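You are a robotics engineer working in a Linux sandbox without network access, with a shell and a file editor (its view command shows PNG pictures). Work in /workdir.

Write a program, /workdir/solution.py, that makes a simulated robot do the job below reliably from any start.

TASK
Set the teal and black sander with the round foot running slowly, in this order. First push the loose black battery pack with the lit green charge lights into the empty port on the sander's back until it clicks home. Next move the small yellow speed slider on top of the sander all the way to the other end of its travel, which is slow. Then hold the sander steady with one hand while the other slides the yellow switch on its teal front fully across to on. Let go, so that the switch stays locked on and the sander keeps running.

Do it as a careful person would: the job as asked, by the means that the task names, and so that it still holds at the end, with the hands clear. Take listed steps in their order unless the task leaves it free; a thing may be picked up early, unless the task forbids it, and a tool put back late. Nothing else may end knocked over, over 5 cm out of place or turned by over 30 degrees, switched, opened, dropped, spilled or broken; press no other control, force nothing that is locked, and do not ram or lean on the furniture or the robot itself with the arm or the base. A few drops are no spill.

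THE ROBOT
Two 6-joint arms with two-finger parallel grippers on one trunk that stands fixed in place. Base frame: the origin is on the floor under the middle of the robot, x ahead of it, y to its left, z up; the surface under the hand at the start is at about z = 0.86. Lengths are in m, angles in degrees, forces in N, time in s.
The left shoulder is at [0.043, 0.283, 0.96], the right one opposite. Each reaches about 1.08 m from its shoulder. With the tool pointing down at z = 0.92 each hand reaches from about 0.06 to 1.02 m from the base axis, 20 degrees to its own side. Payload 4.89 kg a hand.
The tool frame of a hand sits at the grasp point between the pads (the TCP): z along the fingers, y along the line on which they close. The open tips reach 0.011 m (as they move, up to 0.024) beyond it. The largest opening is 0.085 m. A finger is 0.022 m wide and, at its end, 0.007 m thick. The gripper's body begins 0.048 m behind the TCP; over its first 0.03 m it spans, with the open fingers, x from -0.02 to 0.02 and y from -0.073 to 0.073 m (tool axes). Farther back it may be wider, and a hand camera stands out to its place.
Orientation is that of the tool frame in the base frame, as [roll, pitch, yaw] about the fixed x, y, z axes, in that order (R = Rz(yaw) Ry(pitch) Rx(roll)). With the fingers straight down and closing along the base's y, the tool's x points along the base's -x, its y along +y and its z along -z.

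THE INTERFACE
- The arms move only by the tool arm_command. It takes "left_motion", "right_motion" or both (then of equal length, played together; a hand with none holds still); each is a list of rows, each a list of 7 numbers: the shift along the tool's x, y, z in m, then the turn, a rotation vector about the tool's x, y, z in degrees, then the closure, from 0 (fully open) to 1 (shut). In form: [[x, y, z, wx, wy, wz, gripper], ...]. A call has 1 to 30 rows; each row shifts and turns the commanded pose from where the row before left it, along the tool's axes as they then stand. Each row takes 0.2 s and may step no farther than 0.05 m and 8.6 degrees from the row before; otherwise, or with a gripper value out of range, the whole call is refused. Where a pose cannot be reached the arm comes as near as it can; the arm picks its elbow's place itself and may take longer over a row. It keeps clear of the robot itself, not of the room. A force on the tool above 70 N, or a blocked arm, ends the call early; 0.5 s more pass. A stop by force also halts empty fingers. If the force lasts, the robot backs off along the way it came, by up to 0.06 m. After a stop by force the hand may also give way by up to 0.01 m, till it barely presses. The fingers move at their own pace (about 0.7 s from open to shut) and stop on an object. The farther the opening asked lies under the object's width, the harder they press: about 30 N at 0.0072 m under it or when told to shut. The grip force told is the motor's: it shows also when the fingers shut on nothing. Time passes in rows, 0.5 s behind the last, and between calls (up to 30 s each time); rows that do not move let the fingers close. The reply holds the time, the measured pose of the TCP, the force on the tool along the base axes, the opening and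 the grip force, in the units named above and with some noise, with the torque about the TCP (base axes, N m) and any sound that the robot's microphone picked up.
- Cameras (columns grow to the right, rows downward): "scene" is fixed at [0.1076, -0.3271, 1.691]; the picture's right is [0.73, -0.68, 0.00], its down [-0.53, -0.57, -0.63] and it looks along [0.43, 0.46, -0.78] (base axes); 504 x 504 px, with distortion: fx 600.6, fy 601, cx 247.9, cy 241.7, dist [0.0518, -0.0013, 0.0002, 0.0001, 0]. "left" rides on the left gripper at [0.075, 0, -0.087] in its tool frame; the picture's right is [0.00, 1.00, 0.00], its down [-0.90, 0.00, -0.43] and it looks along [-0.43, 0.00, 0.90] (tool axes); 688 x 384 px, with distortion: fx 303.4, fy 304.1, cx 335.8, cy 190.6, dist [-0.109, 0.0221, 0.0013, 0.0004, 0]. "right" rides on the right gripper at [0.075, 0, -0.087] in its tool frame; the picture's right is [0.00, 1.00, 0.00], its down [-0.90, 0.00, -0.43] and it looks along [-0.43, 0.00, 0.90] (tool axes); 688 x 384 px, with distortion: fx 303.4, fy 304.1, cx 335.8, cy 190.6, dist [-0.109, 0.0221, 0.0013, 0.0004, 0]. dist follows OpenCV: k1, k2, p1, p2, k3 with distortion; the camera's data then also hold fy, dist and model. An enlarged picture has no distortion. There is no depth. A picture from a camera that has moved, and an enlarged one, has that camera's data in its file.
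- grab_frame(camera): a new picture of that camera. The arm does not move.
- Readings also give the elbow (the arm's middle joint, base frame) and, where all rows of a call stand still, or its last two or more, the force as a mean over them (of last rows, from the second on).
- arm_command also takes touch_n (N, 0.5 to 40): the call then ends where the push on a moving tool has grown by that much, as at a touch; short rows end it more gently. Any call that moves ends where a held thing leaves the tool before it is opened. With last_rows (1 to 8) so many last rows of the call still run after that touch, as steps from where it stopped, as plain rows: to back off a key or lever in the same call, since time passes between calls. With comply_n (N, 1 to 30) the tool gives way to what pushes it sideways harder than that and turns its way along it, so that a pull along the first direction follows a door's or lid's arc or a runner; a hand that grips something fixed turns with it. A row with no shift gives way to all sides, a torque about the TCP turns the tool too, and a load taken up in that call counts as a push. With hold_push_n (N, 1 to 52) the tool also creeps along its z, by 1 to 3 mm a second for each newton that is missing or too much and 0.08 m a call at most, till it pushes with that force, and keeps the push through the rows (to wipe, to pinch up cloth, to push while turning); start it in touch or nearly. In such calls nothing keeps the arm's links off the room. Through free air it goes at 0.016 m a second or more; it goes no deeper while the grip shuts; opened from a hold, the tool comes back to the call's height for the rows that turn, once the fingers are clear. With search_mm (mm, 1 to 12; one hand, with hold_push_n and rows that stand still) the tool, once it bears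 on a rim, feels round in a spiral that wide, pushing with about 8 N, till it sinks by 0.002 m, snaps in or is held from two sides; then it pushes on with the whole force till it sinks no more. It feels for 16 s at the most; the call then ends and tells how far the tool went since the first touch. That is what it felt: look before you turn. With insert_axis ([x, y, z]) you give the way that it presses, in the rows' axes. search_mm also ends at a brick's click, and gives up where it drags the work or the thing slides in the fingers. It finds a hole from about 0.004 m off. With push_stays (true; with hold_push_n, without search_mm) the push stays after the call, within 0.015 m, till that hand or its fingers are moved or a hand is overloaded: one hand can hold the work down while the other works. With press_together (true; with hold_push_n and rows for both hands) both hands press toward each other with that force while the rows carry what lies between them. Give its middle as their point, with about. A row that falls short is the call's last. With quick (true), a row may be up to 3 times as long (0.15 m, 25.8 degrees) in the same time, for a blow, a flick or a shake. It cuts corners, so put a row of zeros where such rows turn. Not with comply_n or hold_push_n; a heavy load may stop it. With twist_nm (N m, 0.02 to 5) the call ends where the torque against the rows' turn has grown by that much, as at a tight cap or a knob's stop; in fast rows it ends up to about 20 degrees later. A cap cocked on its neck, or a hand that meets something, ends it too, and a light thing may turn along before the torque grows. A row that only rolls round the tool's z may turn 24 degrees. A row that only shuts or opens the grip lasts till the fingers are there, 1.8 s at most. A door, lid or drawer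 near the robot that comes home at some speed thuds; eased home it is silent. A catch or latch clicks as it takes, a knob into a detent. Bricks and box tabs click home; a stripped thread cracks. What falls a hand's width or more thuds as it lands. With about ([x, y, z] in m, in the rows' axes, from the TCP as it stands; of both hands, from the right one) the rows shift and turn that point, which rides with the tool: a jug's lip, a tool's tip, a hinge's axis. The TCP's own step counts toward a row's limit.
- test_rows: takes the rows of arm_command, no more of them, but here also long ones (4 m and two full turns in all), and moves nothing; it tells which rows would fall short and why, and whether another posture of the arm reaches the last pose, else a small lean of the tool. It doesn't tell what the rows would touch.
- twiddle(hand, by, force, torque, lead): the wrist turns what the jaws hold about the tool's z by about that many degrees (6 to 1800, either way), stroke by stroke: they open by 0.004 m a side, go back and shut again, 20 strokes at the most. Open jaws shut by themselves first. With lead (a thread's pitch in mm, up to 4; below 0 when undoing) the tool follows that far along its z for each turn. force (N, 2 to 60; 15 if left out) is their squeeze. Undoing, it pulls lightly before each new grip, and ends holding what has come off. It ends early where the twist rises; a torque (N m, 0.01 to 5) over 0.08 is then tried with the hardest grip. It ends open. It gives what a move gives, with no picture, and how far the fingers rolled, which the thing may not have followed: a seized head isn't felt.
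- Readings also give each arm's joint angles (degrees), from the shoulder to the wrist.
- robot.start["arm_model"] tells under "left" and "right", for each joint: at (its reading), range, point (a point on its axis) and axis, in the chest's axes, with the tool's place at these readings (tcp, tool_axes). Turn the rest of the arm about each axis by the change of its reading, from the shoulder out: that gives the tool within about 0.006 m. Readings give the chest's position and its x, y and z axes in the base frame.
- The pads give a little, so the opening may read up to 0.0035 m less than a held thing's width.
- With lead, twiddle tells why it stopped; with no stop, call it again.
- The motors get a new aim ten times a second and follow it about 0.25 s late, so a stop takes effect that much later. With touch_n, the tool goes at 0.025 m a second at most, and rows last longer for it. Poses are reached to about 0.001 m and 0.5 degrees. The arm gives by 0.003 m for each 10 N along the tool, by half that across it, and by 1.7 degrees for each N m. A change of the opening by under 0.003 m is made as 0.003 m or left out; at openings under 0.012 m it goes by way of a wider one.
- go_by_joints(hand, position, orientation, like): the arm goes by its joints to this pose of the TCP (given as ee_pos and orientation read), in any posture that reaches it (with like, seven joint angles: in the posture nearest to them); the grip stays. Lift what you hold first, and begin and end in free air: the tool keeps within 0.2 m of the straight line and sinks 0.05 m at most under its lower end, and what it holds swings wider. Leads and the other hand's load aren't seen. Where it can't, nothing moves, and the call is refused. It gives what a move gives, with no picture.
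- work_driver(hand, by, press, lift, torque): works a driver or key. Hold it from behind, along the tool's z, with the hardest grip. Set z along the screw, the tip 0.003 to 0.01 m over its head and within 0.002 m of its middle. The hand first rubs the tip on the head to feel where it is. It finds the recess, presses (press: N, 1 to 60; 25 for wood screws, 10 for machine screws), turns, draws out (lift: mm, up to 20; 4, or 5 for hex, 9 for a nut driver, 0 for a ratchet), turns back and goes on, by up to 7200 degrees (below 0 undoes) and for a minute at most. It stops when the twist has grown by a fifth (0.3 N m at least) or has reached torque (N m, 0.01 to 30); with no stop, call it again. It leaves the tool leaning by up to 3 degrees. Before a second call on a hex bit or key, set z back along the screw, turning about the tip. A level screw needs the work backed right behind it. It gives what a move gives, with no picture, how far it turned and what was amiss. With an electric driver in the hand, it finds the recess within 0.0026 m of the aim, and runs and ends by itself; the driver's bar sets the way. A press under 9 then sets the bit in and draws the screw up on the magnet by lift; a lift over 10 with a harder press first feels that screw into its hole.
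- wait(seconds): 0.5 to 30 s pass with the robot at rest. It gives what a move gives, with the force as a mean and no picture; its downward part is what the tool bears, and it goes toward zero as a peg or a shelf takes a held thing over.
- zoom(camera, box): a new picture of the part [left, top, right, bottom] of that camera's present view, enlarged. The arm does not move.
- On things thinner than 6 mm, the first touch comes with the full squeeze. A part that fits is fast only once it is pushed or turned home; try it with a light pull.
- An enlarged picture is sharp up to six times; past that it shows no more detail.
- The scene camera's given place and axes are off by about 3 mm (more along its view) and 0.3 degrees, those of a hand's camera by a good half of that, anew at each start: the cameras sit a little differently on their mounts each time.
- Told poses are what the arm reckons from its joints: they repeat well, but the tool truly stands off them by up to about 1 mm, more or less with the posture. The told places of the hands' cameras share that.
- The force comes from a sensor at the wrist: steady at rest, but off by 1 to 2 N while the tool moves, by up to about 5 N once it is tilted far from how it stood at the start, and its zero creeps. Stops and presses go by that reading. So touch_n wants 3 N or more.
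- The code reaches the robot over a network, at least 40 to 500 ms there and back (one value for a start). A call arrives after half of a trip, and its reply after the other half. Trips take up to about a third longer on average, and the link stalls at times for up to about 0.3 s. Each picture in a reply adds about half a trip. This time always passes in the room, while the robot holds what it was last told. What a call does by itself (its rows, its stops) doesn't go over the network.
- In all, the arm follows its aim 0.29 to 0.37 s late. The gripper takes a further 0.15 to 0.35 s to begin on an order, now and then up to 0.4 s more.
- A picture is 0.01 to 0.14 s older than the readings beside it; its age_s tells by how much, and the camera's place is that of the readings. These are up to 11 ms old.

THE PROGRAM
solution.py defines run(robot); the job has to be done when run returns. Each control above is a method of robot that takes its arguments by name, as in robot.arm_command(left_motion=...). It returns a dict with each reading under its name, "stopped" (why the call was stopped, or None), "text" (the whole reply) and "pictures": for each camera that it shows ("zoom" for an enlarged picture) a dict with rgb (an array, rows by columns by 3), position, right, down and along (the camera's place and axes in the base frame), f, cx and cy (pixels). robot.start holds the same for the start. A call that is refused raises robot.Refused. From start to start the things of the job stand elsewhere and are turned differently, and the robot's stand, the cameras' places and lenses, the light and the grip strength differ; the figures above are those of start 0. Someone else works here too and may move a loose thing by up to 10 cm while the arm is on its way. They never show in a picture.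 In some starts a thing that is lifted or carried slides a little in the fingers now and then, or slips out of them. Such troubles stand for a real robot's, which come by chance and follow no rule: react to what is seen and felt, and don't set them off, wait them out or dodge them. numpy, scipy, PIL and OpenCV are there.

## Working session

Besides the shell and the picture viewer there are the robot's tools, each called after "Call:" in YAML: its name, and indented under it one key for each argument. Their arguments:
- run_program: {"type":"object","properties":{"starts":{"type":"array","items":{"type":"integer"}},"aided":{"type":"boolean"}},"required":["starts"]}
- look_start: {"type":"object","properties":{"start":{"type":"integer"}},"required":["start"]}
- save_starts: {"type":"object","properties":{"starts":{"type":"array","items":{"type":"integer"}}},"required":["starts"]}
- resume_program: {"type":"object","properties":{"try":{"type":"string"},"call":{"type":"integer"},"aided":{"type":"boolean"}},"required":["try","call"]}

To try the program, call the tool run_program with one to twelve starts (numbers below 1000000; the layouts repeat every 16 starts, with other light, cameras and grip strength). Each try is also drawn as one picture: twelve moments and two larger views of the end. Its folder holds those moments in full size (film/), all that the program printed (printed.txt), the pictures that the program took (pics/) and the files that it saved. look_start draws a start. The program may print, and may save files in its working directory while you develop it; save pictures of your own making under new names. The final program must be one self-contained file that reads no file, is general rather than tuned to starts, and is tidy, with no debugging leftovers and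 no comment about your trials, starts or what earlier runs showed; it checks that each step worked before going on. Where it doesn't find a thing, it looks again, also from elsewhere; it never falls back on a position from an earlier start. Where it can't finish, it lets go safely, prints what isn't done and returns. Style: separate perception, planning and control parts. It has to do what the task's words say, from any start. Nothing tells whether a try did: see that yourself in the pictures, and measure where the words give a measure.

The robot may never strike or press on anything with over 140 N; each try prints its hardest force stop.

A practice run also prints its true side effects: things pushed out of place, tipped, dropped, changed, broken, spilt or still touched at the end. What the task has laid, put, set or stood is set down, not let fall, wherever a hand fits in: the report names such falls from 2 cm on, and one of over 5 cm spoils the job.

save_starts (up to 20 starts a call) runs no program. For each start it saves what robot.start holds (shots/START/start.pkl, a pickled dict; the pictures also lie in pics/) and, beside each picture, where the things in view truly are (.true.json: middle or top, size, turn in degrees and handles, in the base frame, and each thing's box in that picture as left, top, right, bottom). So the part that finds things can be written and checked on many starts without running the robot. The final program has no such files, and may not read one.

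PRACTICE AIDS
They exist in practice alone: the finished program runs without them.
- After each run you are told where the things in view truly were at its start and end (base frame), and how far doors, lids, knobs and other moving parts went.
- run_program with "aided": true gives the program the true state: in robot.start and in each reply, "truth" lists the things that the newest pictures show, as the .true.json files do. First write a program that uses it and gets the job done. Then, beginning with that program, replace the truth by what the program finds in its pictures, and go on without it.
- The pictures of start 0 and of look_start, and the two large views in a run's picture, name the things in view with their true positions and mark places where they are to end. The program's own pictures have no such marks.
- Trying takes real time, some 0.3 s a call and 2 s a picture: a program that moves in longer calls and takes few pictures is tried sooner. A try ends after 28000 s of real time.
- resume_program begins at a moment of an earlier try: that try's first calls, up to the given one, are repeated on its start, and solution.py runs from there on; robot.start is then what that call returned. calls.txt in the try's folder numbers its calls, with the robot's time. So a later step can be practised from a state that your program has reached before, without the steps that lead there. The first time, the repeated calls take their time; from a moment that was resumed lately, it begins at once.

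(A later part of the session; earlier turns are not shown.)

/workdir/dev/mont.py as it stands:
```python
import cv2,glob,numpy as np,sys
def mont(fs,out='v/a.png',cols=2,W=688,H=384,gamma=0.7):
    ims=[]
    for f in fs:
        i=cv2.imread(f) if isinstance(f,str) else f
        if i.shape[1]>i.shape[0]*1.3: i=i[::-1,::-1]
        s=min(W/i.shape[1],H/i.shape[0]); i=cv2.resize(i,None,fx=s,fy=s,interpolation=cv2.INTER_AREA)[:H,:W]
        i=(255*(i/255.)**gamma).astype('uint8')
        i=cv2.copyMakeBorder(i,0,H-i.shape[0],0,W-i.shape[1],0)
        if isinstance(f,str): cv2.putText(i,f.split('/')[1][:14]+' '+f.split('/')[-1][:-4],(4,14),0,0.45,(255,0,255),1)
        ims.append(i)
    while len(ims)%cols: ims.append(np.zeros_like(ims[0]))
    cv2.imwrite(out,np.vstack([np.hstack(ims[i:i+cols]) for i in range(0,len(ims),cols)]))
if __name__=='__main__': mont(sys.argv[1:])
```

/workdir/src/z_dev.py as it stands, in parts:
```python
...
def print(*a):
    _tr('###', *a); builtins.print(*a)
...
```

View /workdir/v/a.png

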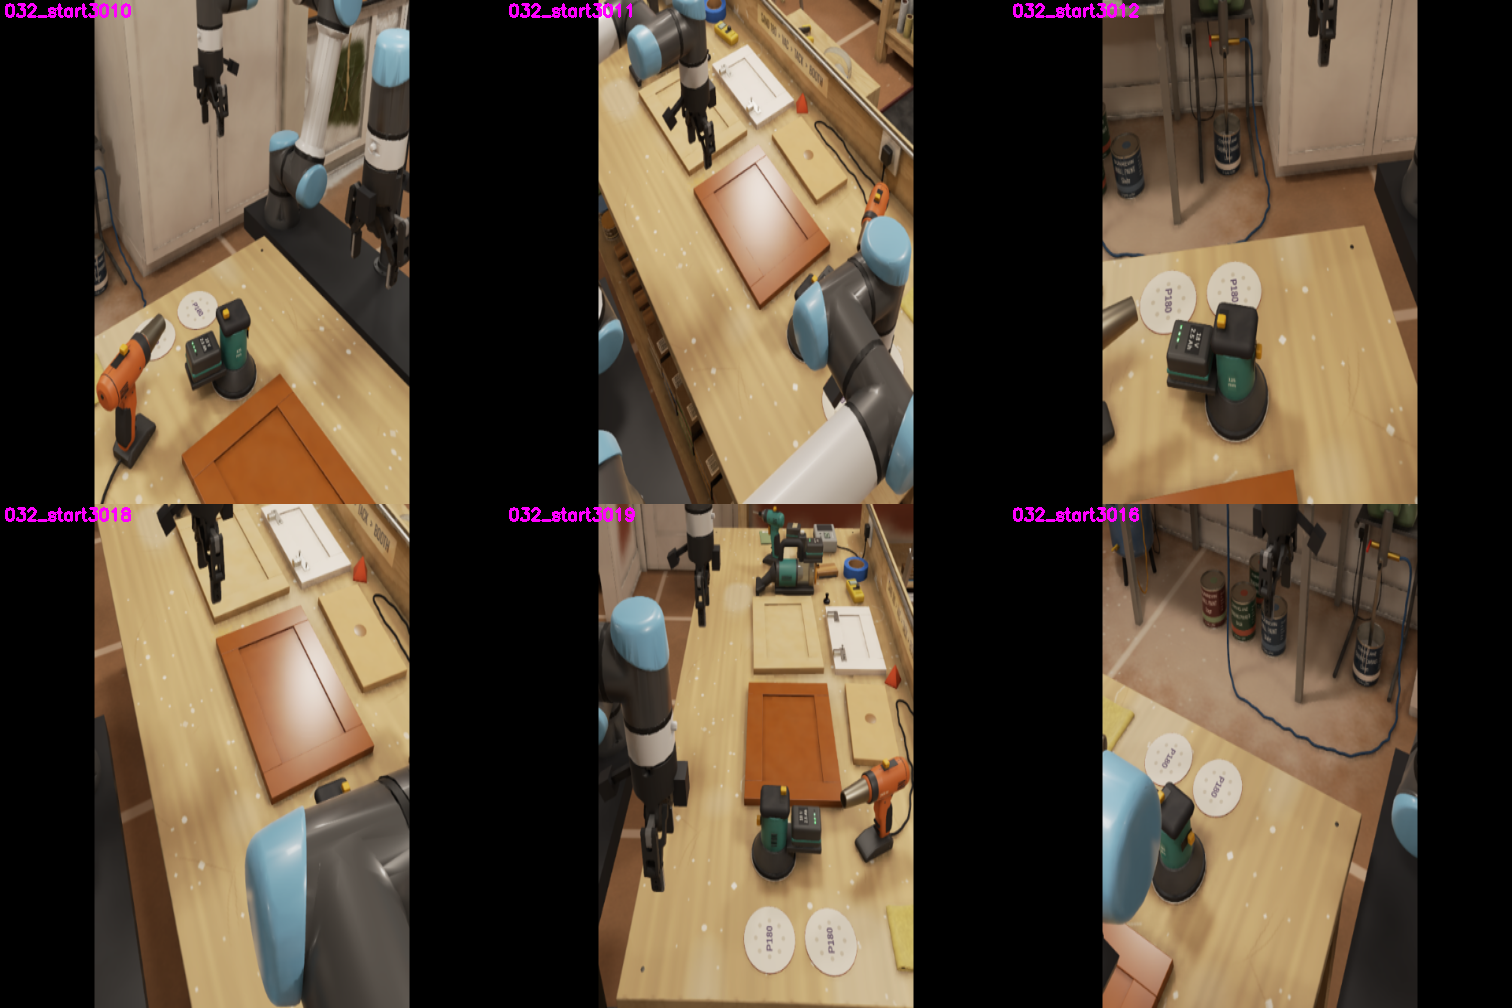

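Call:
run_program:
  starts: [41020,41021,41022,41023,620001,620002,620005,733333,845129,958460,184206,296751]

```text
start 41020: the program ran to its end; ended at 193 s after 97 calls; force stops 0; side effects: none; picture: runs/033_start41020/film.png
truly, at the start (base frame, m): sander middle [0.603, 0.0, 0.929], turned -90.0 degrees; sander speed slider middle [0.592, -0.007, 1.002], slid to 0.014 (shut 0.0, open 0.014); sander switch middle [0.528, 0.007, 0.947], slid to 0.0 (shut 0.0, open 0.014); varnished door middle [0.625, 0.335, 0.869], turned 90.0 degrees; used sanding disc middle [0.57, 0.0, 0.861], turned 90.0 degrees; battery pack middle [0.35, 0.0, 0.882], turned 90.0 degrees; new sanding disc middle [0.55, -0.19, 0.861], turned 90.0 degrees; heat gun switch middle [0.85, 0.02, 1.044], slid to 0.0 (shut 0.0, open 0.024); heat gun middle [0.825, 0.009, 0.949], turned -65.0 degrees
truly, at the end (base frame, m): sander middle [0.603, 0.0, 0.929], turned -90.0 degrees; sander speed slider middle [0.592, 0.007, 1.002], slid to 0.0 (shut 0.0, open 0.014); sander switch middle [0.528, -0.007, 0.947], slid to 0.014 (shut 0.0, open 0.014); varnished door middle [0.625, 0.335, 0.869], turned 90.0 degrees; new sanding disc middle [0.55, -0.19, 0.861], turned 90.0 degrees; new sanding disc middle [0.7, -0.19, 0.861], turned 90.0 degrees; battery pack middle [0.655, 0.001, 0.934], turned 90.0 degrees
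truly, parts that move: sander speed slider slides from 0 (shut) to 14 (open) mm: 14 at the start, -0 to 14 on the way, 0 at the end; sander switch slides from 0 (shut) to 14 (open) mm: 0 at the start, 0 to 14 on the way, 14 at the end; heat gun switch slides from 0 (shut) to 24 (open) mm: 0 at the start, 0 to 0 on the way, 0 at the end
The sander runs slowly.

start 41021: the program ran to its end; ended at 161 s after 92 calls; force stops 0; side effects: none; picture: runs/033_start41021/film.png
truly, at the start (base frame, m): sander middle [0.634, 0.036, 0.929], turned -111.0 degrees; sander speed slider middle [0.621, 0.034, 1.002], slid to 0.014 (shut 0.0, open 0.014); sander switch middle [0.566, 0.07, 0.947], slid to 0.0 (shut 0.0, open 0.014); new sanding disc middle [0.6, -0.14, 0.861], turned 90.0 degrees; battery pack middle [0.4, 0.05, 0.882], turned 90.0 degrees; varnished door middle [0.675, 0.385, 0.869], turned 90.0 degrees; used sanding disc middle [0.603, 0.048, 0.861], turned 69.0 degrees
truly, at the end (base frame, m): sander middle [0.634, 0.036, 0.929], turned -110.0 degrees; sander speed slider middle [0.626, 0.046, 1.002], slid to 0.0 (shut 0.0, open 0.014); sander switch middle [0.561, 0.056, 0.947], slid to 0.014 (shut 0.0, open 0.014); varnished door middle [0.675, 0.385, 0.869], turned 90.0 degrees; new sanding disc middle [0.6, -0.14, 0.861], turned 90.0 degrees; used sanding disc middle [0.603, 0.048, 0.861], turned 70.0 degrees; battery pack middle [0.683, 0.018, 0.934], turned 69.0 degrees
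truly, parts that move: sander speed slider slides from 0 (shut) to 14 (open) mm: 14 at the start, -0 to 14 on the way, 0 at the end; sander switch slides from 0 (shut) to 14 (open) mm: 0 at the start, 0 to 14 on the way, 14 at the end; heat gun switch slides from 0 (shut) to 24 (open) mm: 0 at the start, 0 to 0 on the way, 0 at the end
The sander runs slowly.

start 41022: the program ran to its end; ended at 164 s after 95 calls; force stops 0; side effects: none; picture: runs/033_start41022/film.png
truly, at the start (base frame, m): sander middle [0.653, 0.0, 0.929], turned -90.0 degrees; sander speed slider middle [0.642, -0.007, 1.002], slid to 0.014 (shut 0.0, open 0.014); sander switch middle [0.578, 0.007, 0.947], slid to 0.0 (shut 0.0, open 0.014); new sanding disc middle [0.6, -0.19, 0.861], turned 90.0 degrees; battery pack middle [0.4, 0.0, 0.882], turned 90.0 degrees; new sanding disc middle [0.75, -0.19, 0.861], turned 90.0 degrees; varnished door middle [0.675, 0.335, 0.869], turned 90.0 degrees; used sanding disc middle [0.62, 0.0, 0.861], turned 90.0 degrees
truly, at the end (base frame, m): sander middle [0.653, 0.0, 0.929], turned -89.0 degrees; sander speed slider middle [0.642, 0.007, 1.002], slid to 0.0 (shut 0.0, open 0.014); sander switch middle [0.578, -0.007, 0.947], slid to 0.014 (shut 0.0, open 0.014); new sanding disc middle [0.6, -0.19, 0.861], turned 90.0 degrees; varnished door middle [0.675, 0.335, 0.869], turned 90.0 degrees; new sanding disc middle [0.75, -0.19, 0.861], turned 90.0 degrees
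truly, parts that move: sander speed slider slides from 0 (shut) to 14 (open) mm: 14 at the start, -0 to 14 on the way, 0 at the end; sander switch slides from 0 (shut) to 14 (open) mm: 0 at the start, 0 to 14 on the way, 14 at the end; heat gun switch slides from 0 (shut) to 24 (open) mm: 0 at the start, 0 to 0 on the way, 0 at the end
The sander runs slowly.

start 41023: the program ran to its end; ended at 234 s after 129 calls; force stops 0; side effects: none; picture: runs/033_start41023/film.png
truly, at the start (base frame, m): sander middle [0.653, 0.0, 0.929], turned -90.0 degrees; sander speed slider middle [0.642, -0.007, 1.002], slid to 0.014 (shut 0.0, open 0.014); sander switch middle [0.578, 0.007, 0.947], slid to 0.0 (shut 0.0, open 0.014); varnished door middle [0.675, 0.335, 0.869], turned 90.0 degrees; battery pack middle [0.4, 0.0, 0.882], turned 90.0 degrees; new sanding disc middle [0.6, -0.19, 0.861], turned 90.0 degrees; used sanding disc middle [0.62, 0.0, 0.861], turned 90.0 degrees
truly, at the end (base frame, m): sander middle [0.653, 0.0, 0.929], turned -90.0 degrees; sander speed slider middle [0.642, 0.007, 1.002], slid to 0.0 (shut 0.0, open 0.014); sander switch middle [0.578, -0.008, 0.947], slid to 0.014 (shut 0.0, open 0.014); new sanding disc middle [0.6, -0.19, 0.861], turned 90.0 degrees; varnished door middle [0.675, 0.335, 0.869], turned 90.0 degrees; new sanding disc middle [0.75, -0.19, 0.861], turned 90.0 degrees
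truly, parts that move: sander speed slider slides from 0 (shut) to 14 (open) mm: 14 at the start, -0 to 14 on the way, 0 at the end; sander switch slides from 0 (shut) to 14 (open) mm: 0 at the start, 0 to 14 on the way, 14 at the end
While pushing the battery home: the battery does not hang free in the hand
While pushing the battery home: the battery does not hang free in the hand
The sander runs slowly.

start 620001: the program ran to its end; ended at 161 s after 91 calls; force stops 0; side effects: none; picture: runs/033_start620001/film.png
truly, at the start (base frame, m): sander middle [0.634, 0.039, 0.929], turned -110.0 degrees; sander speed slider middle [0.621, 0.037, 1.002], slid to 0.014 (shut 0.0, open 0.014); sander switch middle [0.566, 0.072, 0.947], slid to 0.0 (shut 0.0, open 0.014); new sanding disc middle [0.6, -0.14, 0.861], turned 90.0 degrees; battery pack middle [0.4, 0.05, 0.882], turned 90.0 degrees; varnished door middle [0.675, 0.385, 0.869], turned 90.0 degrees; used sanding disc middle [0.603, 0.051, 0.861], turned 70.0 degrees; new sanding disc middle [0.75, -0.14, 0.861], turned 90.0 degrees
truly, at the end (base frame, m): sander middle [0.634, 0.039, 0.929], turned -110.0 degrees; sander speed slider middle [0.626, 0.05, 1.002], slid to 0.0 (shut 0.0, open 0.014); sander switch middle [0.561, 0.059, 0.947], slid to 0.014 (shut 0.0, open 0.014); varnished door middle [0.675, 0.385, 0.869], turned 90.0 degrees; new sanding disc middle [0.6, -0.14, 0.861], turned 90.0 degrees; used sanding disc middle [0.603, 0.051, 0.861], turned 70.0 degrees; battery pack middle [0.683, 0.021, 0.934], turned 70.0 degrees
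truly, parts that move: sander speed slider slides from 0 (shut) to 14 (open) mm: 14 at the start, -0 to 14 on the way, 0 at the end; sander switch slides from 0 (shut) to 14 (open) mm: 0 at the start, 0 to 14 on the way, 14 at the end; heat gun switch slides from 0 (shut) to 24 (open) mm: 0 at the start, 0 to 0 on the way, 0 at the end
The sander runs slowly.

start 620002: the program ran to its end; ended at 256 s after 109 calls; force stops 0; side effects: none; picture: runs/033_start620002/film.png
truly, at the start (base frame, m): sander middle [0.649, 0.029, 0.929], turned -101.0 degrees; sander speed slider middle [0.637, 0.024, 1.002], slid to 0.014 (shut 0.0, open 0.014); sander switch middle [0.577, 0.05, 0.947], slid to 0.0 (shut 0.0, open 0.014); battery pack middle [0.4, 0.0, 0.882], turned 90.0 degrees; new sanding disc middle [0.6, -0.19, 0.861], turned 90.0 degrees; varnished door middle [0.675, 0.335, 0.869], turned 90.0 degrees; used sanding disc middle [0.617, 0.035, 0.861], turned 79.0 degrees
truly, at the end (base frame, m): sander middle [0.649, 0.028, 0.929], turned -100.0 degrees; sander speed slider middle [0.64, 0.037, 1.002], slid to 0.0 (shut 0.0, open 0.014); sander switch middle [0.574, 0.034, 0.947], slid to 0.014 (shut 0.0, open 0.014); new sanding disc middle [0.6, -0.19, 0.861], turned 90.0 degrees; varnished door middle [0.675, 0.335, 0.869], turned 90.0 degrees; new sanding disc middle [0.75, -0.19, 0.861], turned 90.0 degrees
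truly, parts that move: sander speed slider slides from 0 (shut) to 14 (open) mm: 14 at the start, -0 to 14 on the way, 0 at the end; sander switch slides from 0 (shut) to 14 (open) mm: 0 at the start, 0 to 14 on the way, 14 at the end; heat gun switch slides from 0 (shut) to 24 (open) mm: 0 at the start, 0 to 0 on the way, 0 at the end
While pushing the battery home: the battery does not hang free in the hand
The sander runs slowly.

start 620005: the program ran to its end; ended at 204 s after 98 calls; force stops 0; side effects: none; picture: runs/033_start620005/film.png
truly, at the start (base frame, m): sander middle [0.639, 0.067, 0.929], turned -70.0 degrees; sander speed slider middle [0.631, 0.056, 1.002], slid to 0.014 (shut 0.0, open 0.014); sander switch middle [0.566, 0.047, 0.947], slid to 0.0 (shut 0.0, open 0.014); new sanding disc middle [0.6, -0.14, 0.861], turned 90.0 degrees; battery pack middle [0.4, 0.05, 0.882], turned 90.0 degrees; used sanding disc middle [0.608, 0.055, 0.861], turned 110.0 degrees; new sanding disc middle [0.75, -0.14, 0.861], turned 90.0 degrees; varnished door middle [0.675, 0.385, 0.869], turned 90.0 degrees; heat gun middle [0.875, 0.058, 0.949], turned -65.0 degrees
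truly, at the end (base frame, m): sander middle [0.639, 0.067, 0.929], turned -69.0 degrees; sander speed slider middle [0.626, 0.069, 1.002], slid to 0.0 (shut 0.0, open 0.014); sander switch middle [0.571, 0.033, 0.947], slid to 0.014 (shut 0.0, open 0.014); varnished door middle [0.675, 0.385, 0.869], turned 90.0 degrees; new sanding disc middle [0.6, -0.14, 0.861], turned 90.0 degrees; battery pack middle [0.687, 0.085, 0.934], turned 111.0 degrees; used sanding disc middle [0.608, 0.055, 0.861], turned 111.0 degrees
truly, parts that move: sander speed slider slides from 0 (shut) to 14 (open) mm: 14 at the start, -0 to 14 on the way, 0 at the end; sander switch slides from 0 (shut) to 14 (open) mm: 0 at the start, 0 to 14 on the way, 14 at the end
The sander runs slowly.

start 733333: the program ran to its end; ended at 177 s after 98 calls; force stops 0; side effects: none; picture: runs/033_start733333/film.png
truly, at the start (base frame, m): sander middle [0.639, 0.067, 0.929], turned -70.0 degrees; sander speed slider middle [0.631, 0.056, 1.002], slid to 0.014 (shut 0.0, open 0.014); sander switch middle [0.566, 0.047, 0.947], slid to 0.0 (shut 0.0, open 0.014); varnished door middle [0.675, 0.385, 0.869], turned 90.0 degrees; new sanding disc middle [0.6, -0.14, 0.861], turned 90.0 degrees; new sanding disc middle [0.75, -0.14, 0.861], turned 90.0 degrees; battery pack middle [0.4, 0.05, 0.882], turned 90.0 degrees; used sanding disc middle [0.608, 0.055, 0.861], turned 110.0 degrees
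truly, at the end (base frame, m): sander middle [0.639, 0.067, 0.929], turned -69.0 degrees; sander speed slider middle [0.627, 0.07, 1.002], slid to 0.0 (shut 0.0, open 0.014); sander switch middle [0.571, 0.033, 0.947], slid to 0.014 (shut 0.0, open 0.014); varnished door middle [0.675, 0.385, 0.869], turned 90.0 degrees; new sanding disc middle [0.6, -0.14, 0.861], turned 90.0 degrees; battery pack middle [0.688, 0.086, 0.934], turned 112.0 degrees; used sanding disc middle [0.608, 0.055, 0.861], turned 111.0 degrees
truly, parts that move: sander speed slider slides from 0 (shut) to 14 (open) mm: 14 at the start, -0 to 14 on the way, 0 at the end; sander switch slides from 0 (shut) to 14 (open) mm: 0 at the start, 0 to 14 on the way, 14 at the end; heat gun switch slides from 0 (shut) to 24 (open) mm: 0 at the start, 0 to 0 on the way, 0 at the end
The sander runs slowly.

start 845129: the program ran to its end; ended at 173 s after 97 calls; force stops 0; side effects: none; picture: runs/033_start845129/film.png
truly, at the start (base frame, m): sander middle [0.598, 0.076, 0.929], turned -84.0 degrees; sander speed slider middle [0.588, 0.068, 1.002], slid to 0.014 (shut 0.0, open 0.014); sander switch middle [0.522, 0.076, 0.947], slid to 0.0 (shut 0.0, open 0.014); new sanding disc middle [0.55, -0.14, 0.861], turned 90.0 degrees; new sanding disc middle [0.7, -0.14, 0.861], turned 90.0 degrees; used sanding disc middle [0.565, 0.073, 0.861], turned 96.0 degrees; battery pack middle [0.35, 0.05, 0.882], turned 90.0 degrees; heat gun middle [0.825, 0.058, 0.949], turned -65.0 degrees; varnished door middle [0.625, 0.385, 0.869], turned 90.0 degrees
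truly, at the end (base frame, m): sander middle [0.598, 0.076, 0.929], turned -84.0 degrees; sander speed slider middle [0.586, 0.082, 1.002], slid to 0.0 (shut 0.0, open 0.014); sander switch middle [0.524, 0.061, 0.947], slid to 0.014 (shut 0.0, open 0.014); varnished door middle [0.625, 0.385, 0.869], turned 90.0 degrees; new sanding disc middle [0.55, -0.14, 0.861], turned 90.0 degrees; battery pack middle [0.65, 0.081, 0.934], turned 96.0 degrees; used sanding disc middle [0.565, 0.073, 0.861], turned 96.0 degrees; new sanding disc middle [0.7, -0.14, 0.861], turned 90.0 degrees
truly, parts that move: sander speed slider slides from 0 (shut) to 14 (open) mm: 14 at the start, -0 to 14 on the way, 0 at the end; sander switch slides from 0 (shut) to 14 (open) mm: 0 at the start, 0 to 14 on the way, 14 at the end; heat gun switch slides from 0 (shut) to 24 (open) mm: 0 at the start, 0 to 0 on the way, 0 at the end
The sander runs slowly.

start 958460: the program ran to its end; ended at 178 s after 98 calls; force stops 0; side effects: none; picture: runs/033_start958460/film.png
truly, at the start (base frame, m): sander middle [0.603, 0.0, 0.929], turned -90.0 degrees; sander speed slider middle [0.592, -0.007, 1.002], slid to 0.014 (shut 0.0, open 0.014); sander switch middle [0.528, 0.007, 0.947], slid to 0.0 (shut 0.0, open 0.014); varnished door middle [0.625, 0.335, 0.869], turned 90.0 degrees; new sanding disc middle [0.55, -0.19, 0.861], turned 90.0 degrees; new sanding disc middle [0.7, -0.19, 0.861], turned 90.0 degrees; heat gun switch middle [0.85, 0.02, 1.044], slid to 0.0 (shut 0.0, open 0.024); heat gun middle [0.825, 0.009, 0.949], turned -65.0 degrees; filled drawer front middle [0.91, 0.4, 0.869], turned 87.0 degrees; used sanding disc middle [0.57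, 0.0, 0.861], turned 90.0 degrees
truly, at the end (base frame, m): sander middle [0.603, 0.0, 0.929], turned -90.0 degrees; sander speed slider middle [0.592, 0.007, 1.002], slid to 0.0 (shut 0.0, open 0.014); sander switch middle [0.528, -0.007, 0.947], slid to 0.014 (shut 0.0, open 0.014); varnished door middle [0.625, 0.335, 0.869], turned 90.0 degrees; new sanding disc middle [0.55, -0.19, 0.861], turned 90.0 degrees; new sanding disc middle [0.7, -0.19, 0.861], turned 90.0 degrees; battery pack middle [0.655, 0.001, 0.934], turned 90.0 degrees
truly, parts that move: sander speed slider slides from 0 (shut) to 14 (open) mm: 14 at the start, -0 to 14 on the way, 0 at the end; sander switch slides from 0 (shut) to 14 (open) mm: 0 at the start, 0 to 14 on the way, 14 at the end; heat gun switch slides from 0 (shut) to 24 (open) mm: 0 at the start, 0 to 0 on the way, 0 at the end
The sander runs slowly.

start 184206: the program ran to its end; ended at 179 s after 97 calls; force stops 0; side effects: none; picture: runs/033_start184206/film.png
truly, at the start (base frame, m): sander middle [0.653, 0.0, 0.929], turned -90.0 degrees; sander speed slider middle [0.642, -0.007, 1.002], slid to 0.014 (shut 0.0, open 0.014); sander switch middle [0.578, 0.007, 0.947], slid to 0.0 (shut 0.0, open 0.014); new sanding disc middle [0.6, -0.19, 0.861], turned 90.0 degrees; varnished door middle [0.675, 0.335, 0.869], turned 90.0 degrees; battery pack middle [0.4, 0.0, 0.882], turned 90.0 degrees; used sanding disc middle [0.62, 0.0, 0.861], turned 90.0 degrees; new sanding disc middle [0.75, -0.19, 0.861], turned 90.0 degrees
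truly, at the end (base frame, m): sander middle [0.653, 0.0, 0.929], turned -89.0 degrees; sander speed slider middle [0.642, 0.007, 1.002], slid to 0.0 (shut 0.0, open 0.014); sander switch middle [0.578, -0.008, 0.947], slid to 0.014 (shut 0.0, open 0.014); new sanding disc middle [0.6, -0.19, 0.861], turned 90.0 degrees; varnished door middle [0.675, 0.335, 0.869], turned 90.0 degrees; new sanding disc middle [0.75, -0.19, 0.861], turned 90.0 degrees
truly, parts that move: sander speed slider slides from 0 (shut) to 14 (open) mm: 14 at the start, -0 to 14 on the way, 0 at the end; sander switch slides from 0 (shut) to 14 (open) mm: 0 at the start, 0 to 14 on the way, 14 at the end
The sander runs slowly.

start 296751: the program ran to its end; ended at 186 s after 96 calls; force stops 0; side effects: none; picture: runs/033_start296751/film.png
truly, at the start (base frame, m): sander middle [0.653, 0.0, 0.929], turned -90.0 degrees; sander speed slider middle [0.642, -0.007, 1.002], slid to 0.014 (shut 0.0, open 0.014); sander switch middle [0.578, 0.007, 0.947], slid to 0.0 (shut 0.0, open 0.014); varnished door middle [0.675, 0.335, 0.869], turned 90.0 degrees; battery pack middle [0.4, 0.0, 0.882], turned 90.0 degrees; new sanding disc middle [0.6, -0.19, 0.861], turned 90.0 degrees; used sanding disc middle [0.62, 0.0, 0.861], turned 90.0 degrees
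truly, at the end (base frame, m): sander middle [0.653, 0.0, 0.929], turned -89.0 degrees; sander speed slider middle [0.642, 0.006, 1.002], slid to 0.0 (shut 0.0, open 0.014); sander switch middle [0.578, -0.009, 0.947], slid to 0.014 (shut 0.0, open 0.014); new sanding disc middle [0.6, -0.19, 0.861], turned 90.0 degrees; varnished door middle [0.675, 0.335, 0.869], turned 90.0 degrees; new sanding disc middle [0.75, -0.19, 0.861], turned 90.0 degrees
truly, parts that move: sander speed slider slides from 0 (shut) to 14 (open) mm: 14 at the start, -0 to 14 on the way, 0 at the end; sander switch slides from 0 (shut) to 14 (open) mm: 0 at the start, 0 to 14 on the way, 14 at the end
The sander runs slowly.
```

```bash
cd /workdir; python3 - <<'E'
import glob,sys,json
sys.path.insert(0,'dev')
from mont import mont
fs=[]
for d in ['032_start3011','032_start3018','033_start41022','033_start41023','033_start620002','033_start184206','033_start296751','032_start3010']:
    ps=sorted(glob.glob(f'runs/{d}/pics/*.png'))
    # the top hand's look before it holds the sander for the switch
    fs.append(ps[-4])
print(fs); mont(fs)
E
cmp solution.py solution_final_b.py && echo same
```

```text
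['runs/032_start3011/pics/095_left.png', 'runs/032_start3018/pics/093_right.png', 'runs/033_start41022/pics/093_right.png', 'runs/033_start41023/pics/135_right.png', 'runs/033_start620002/pics/112_right.png', 'runs/033_start184206/pics/096_right.png', 'runs/033_start296751/pics/095_right.png', 'runs/032_start3010/pics/095_right.png']
same
```

View /workdir/v/a.png

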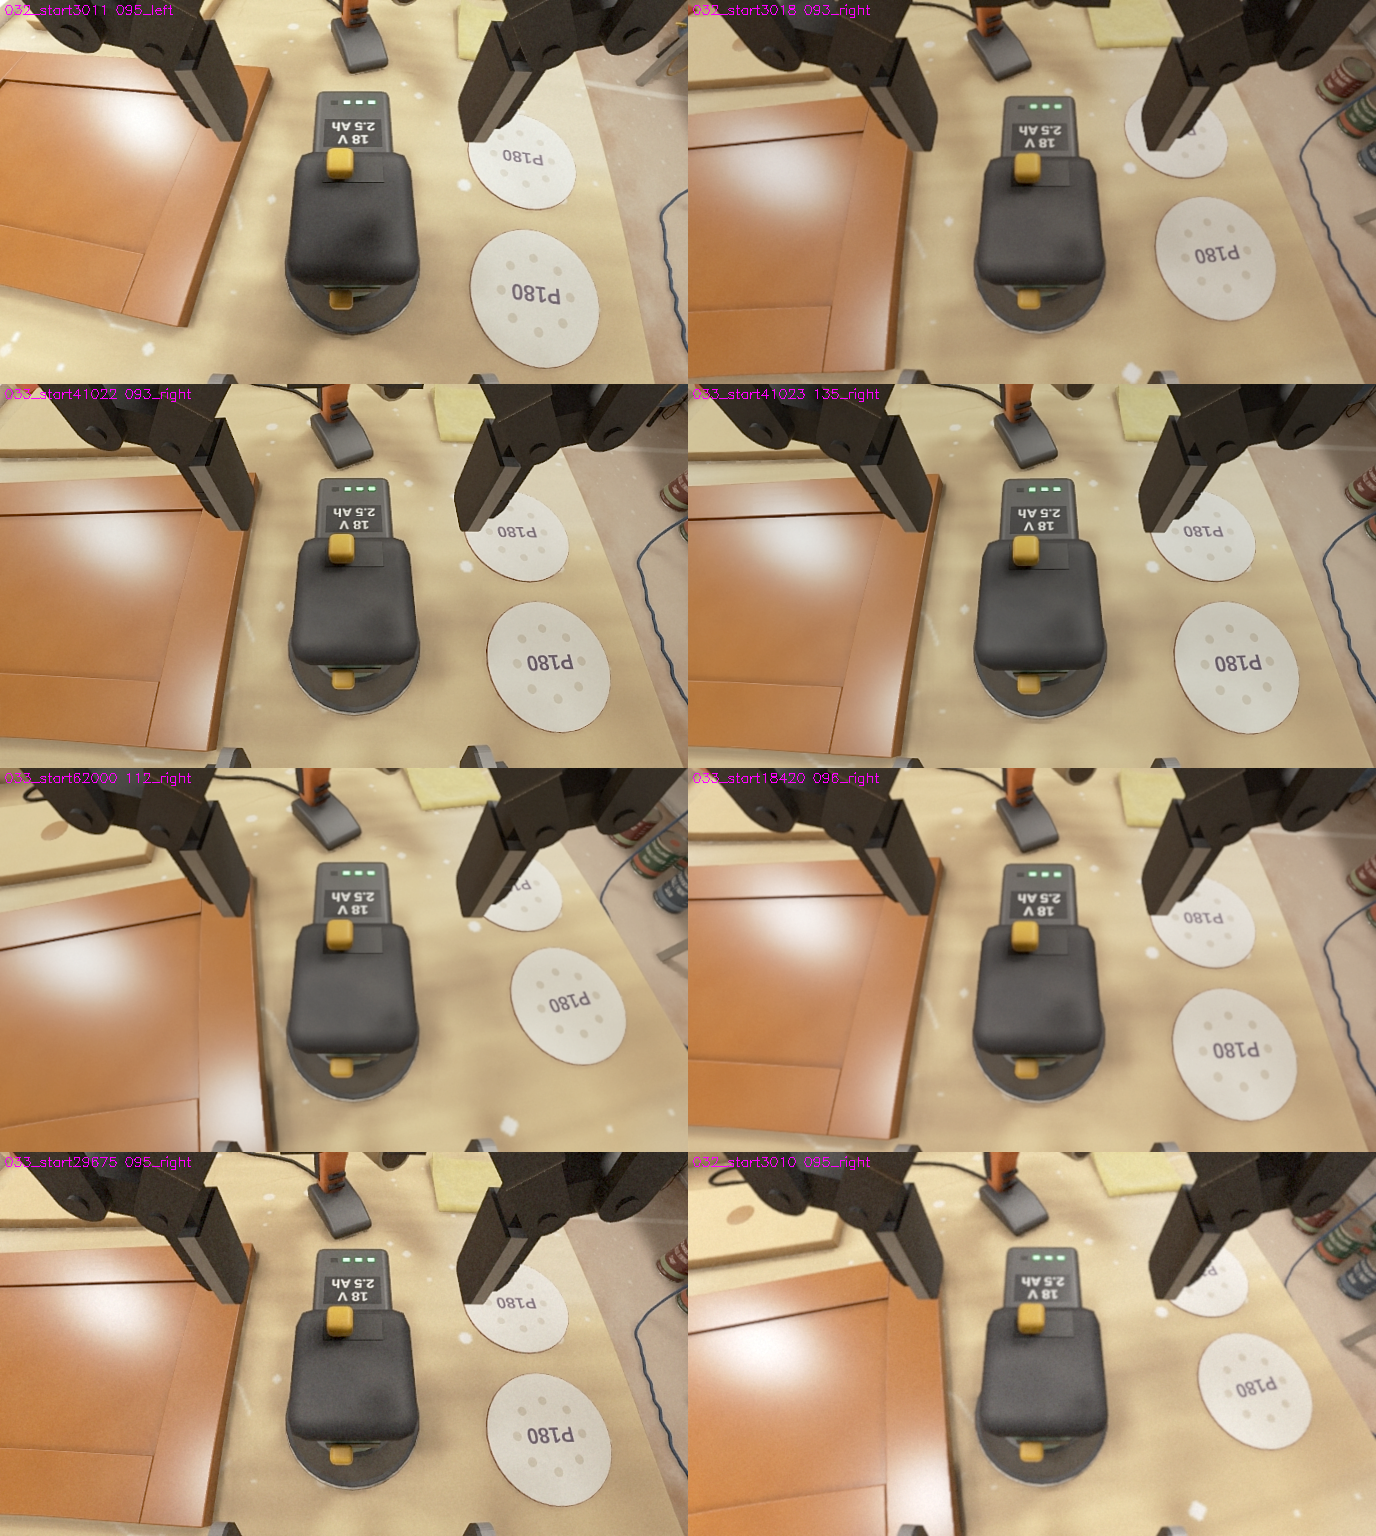

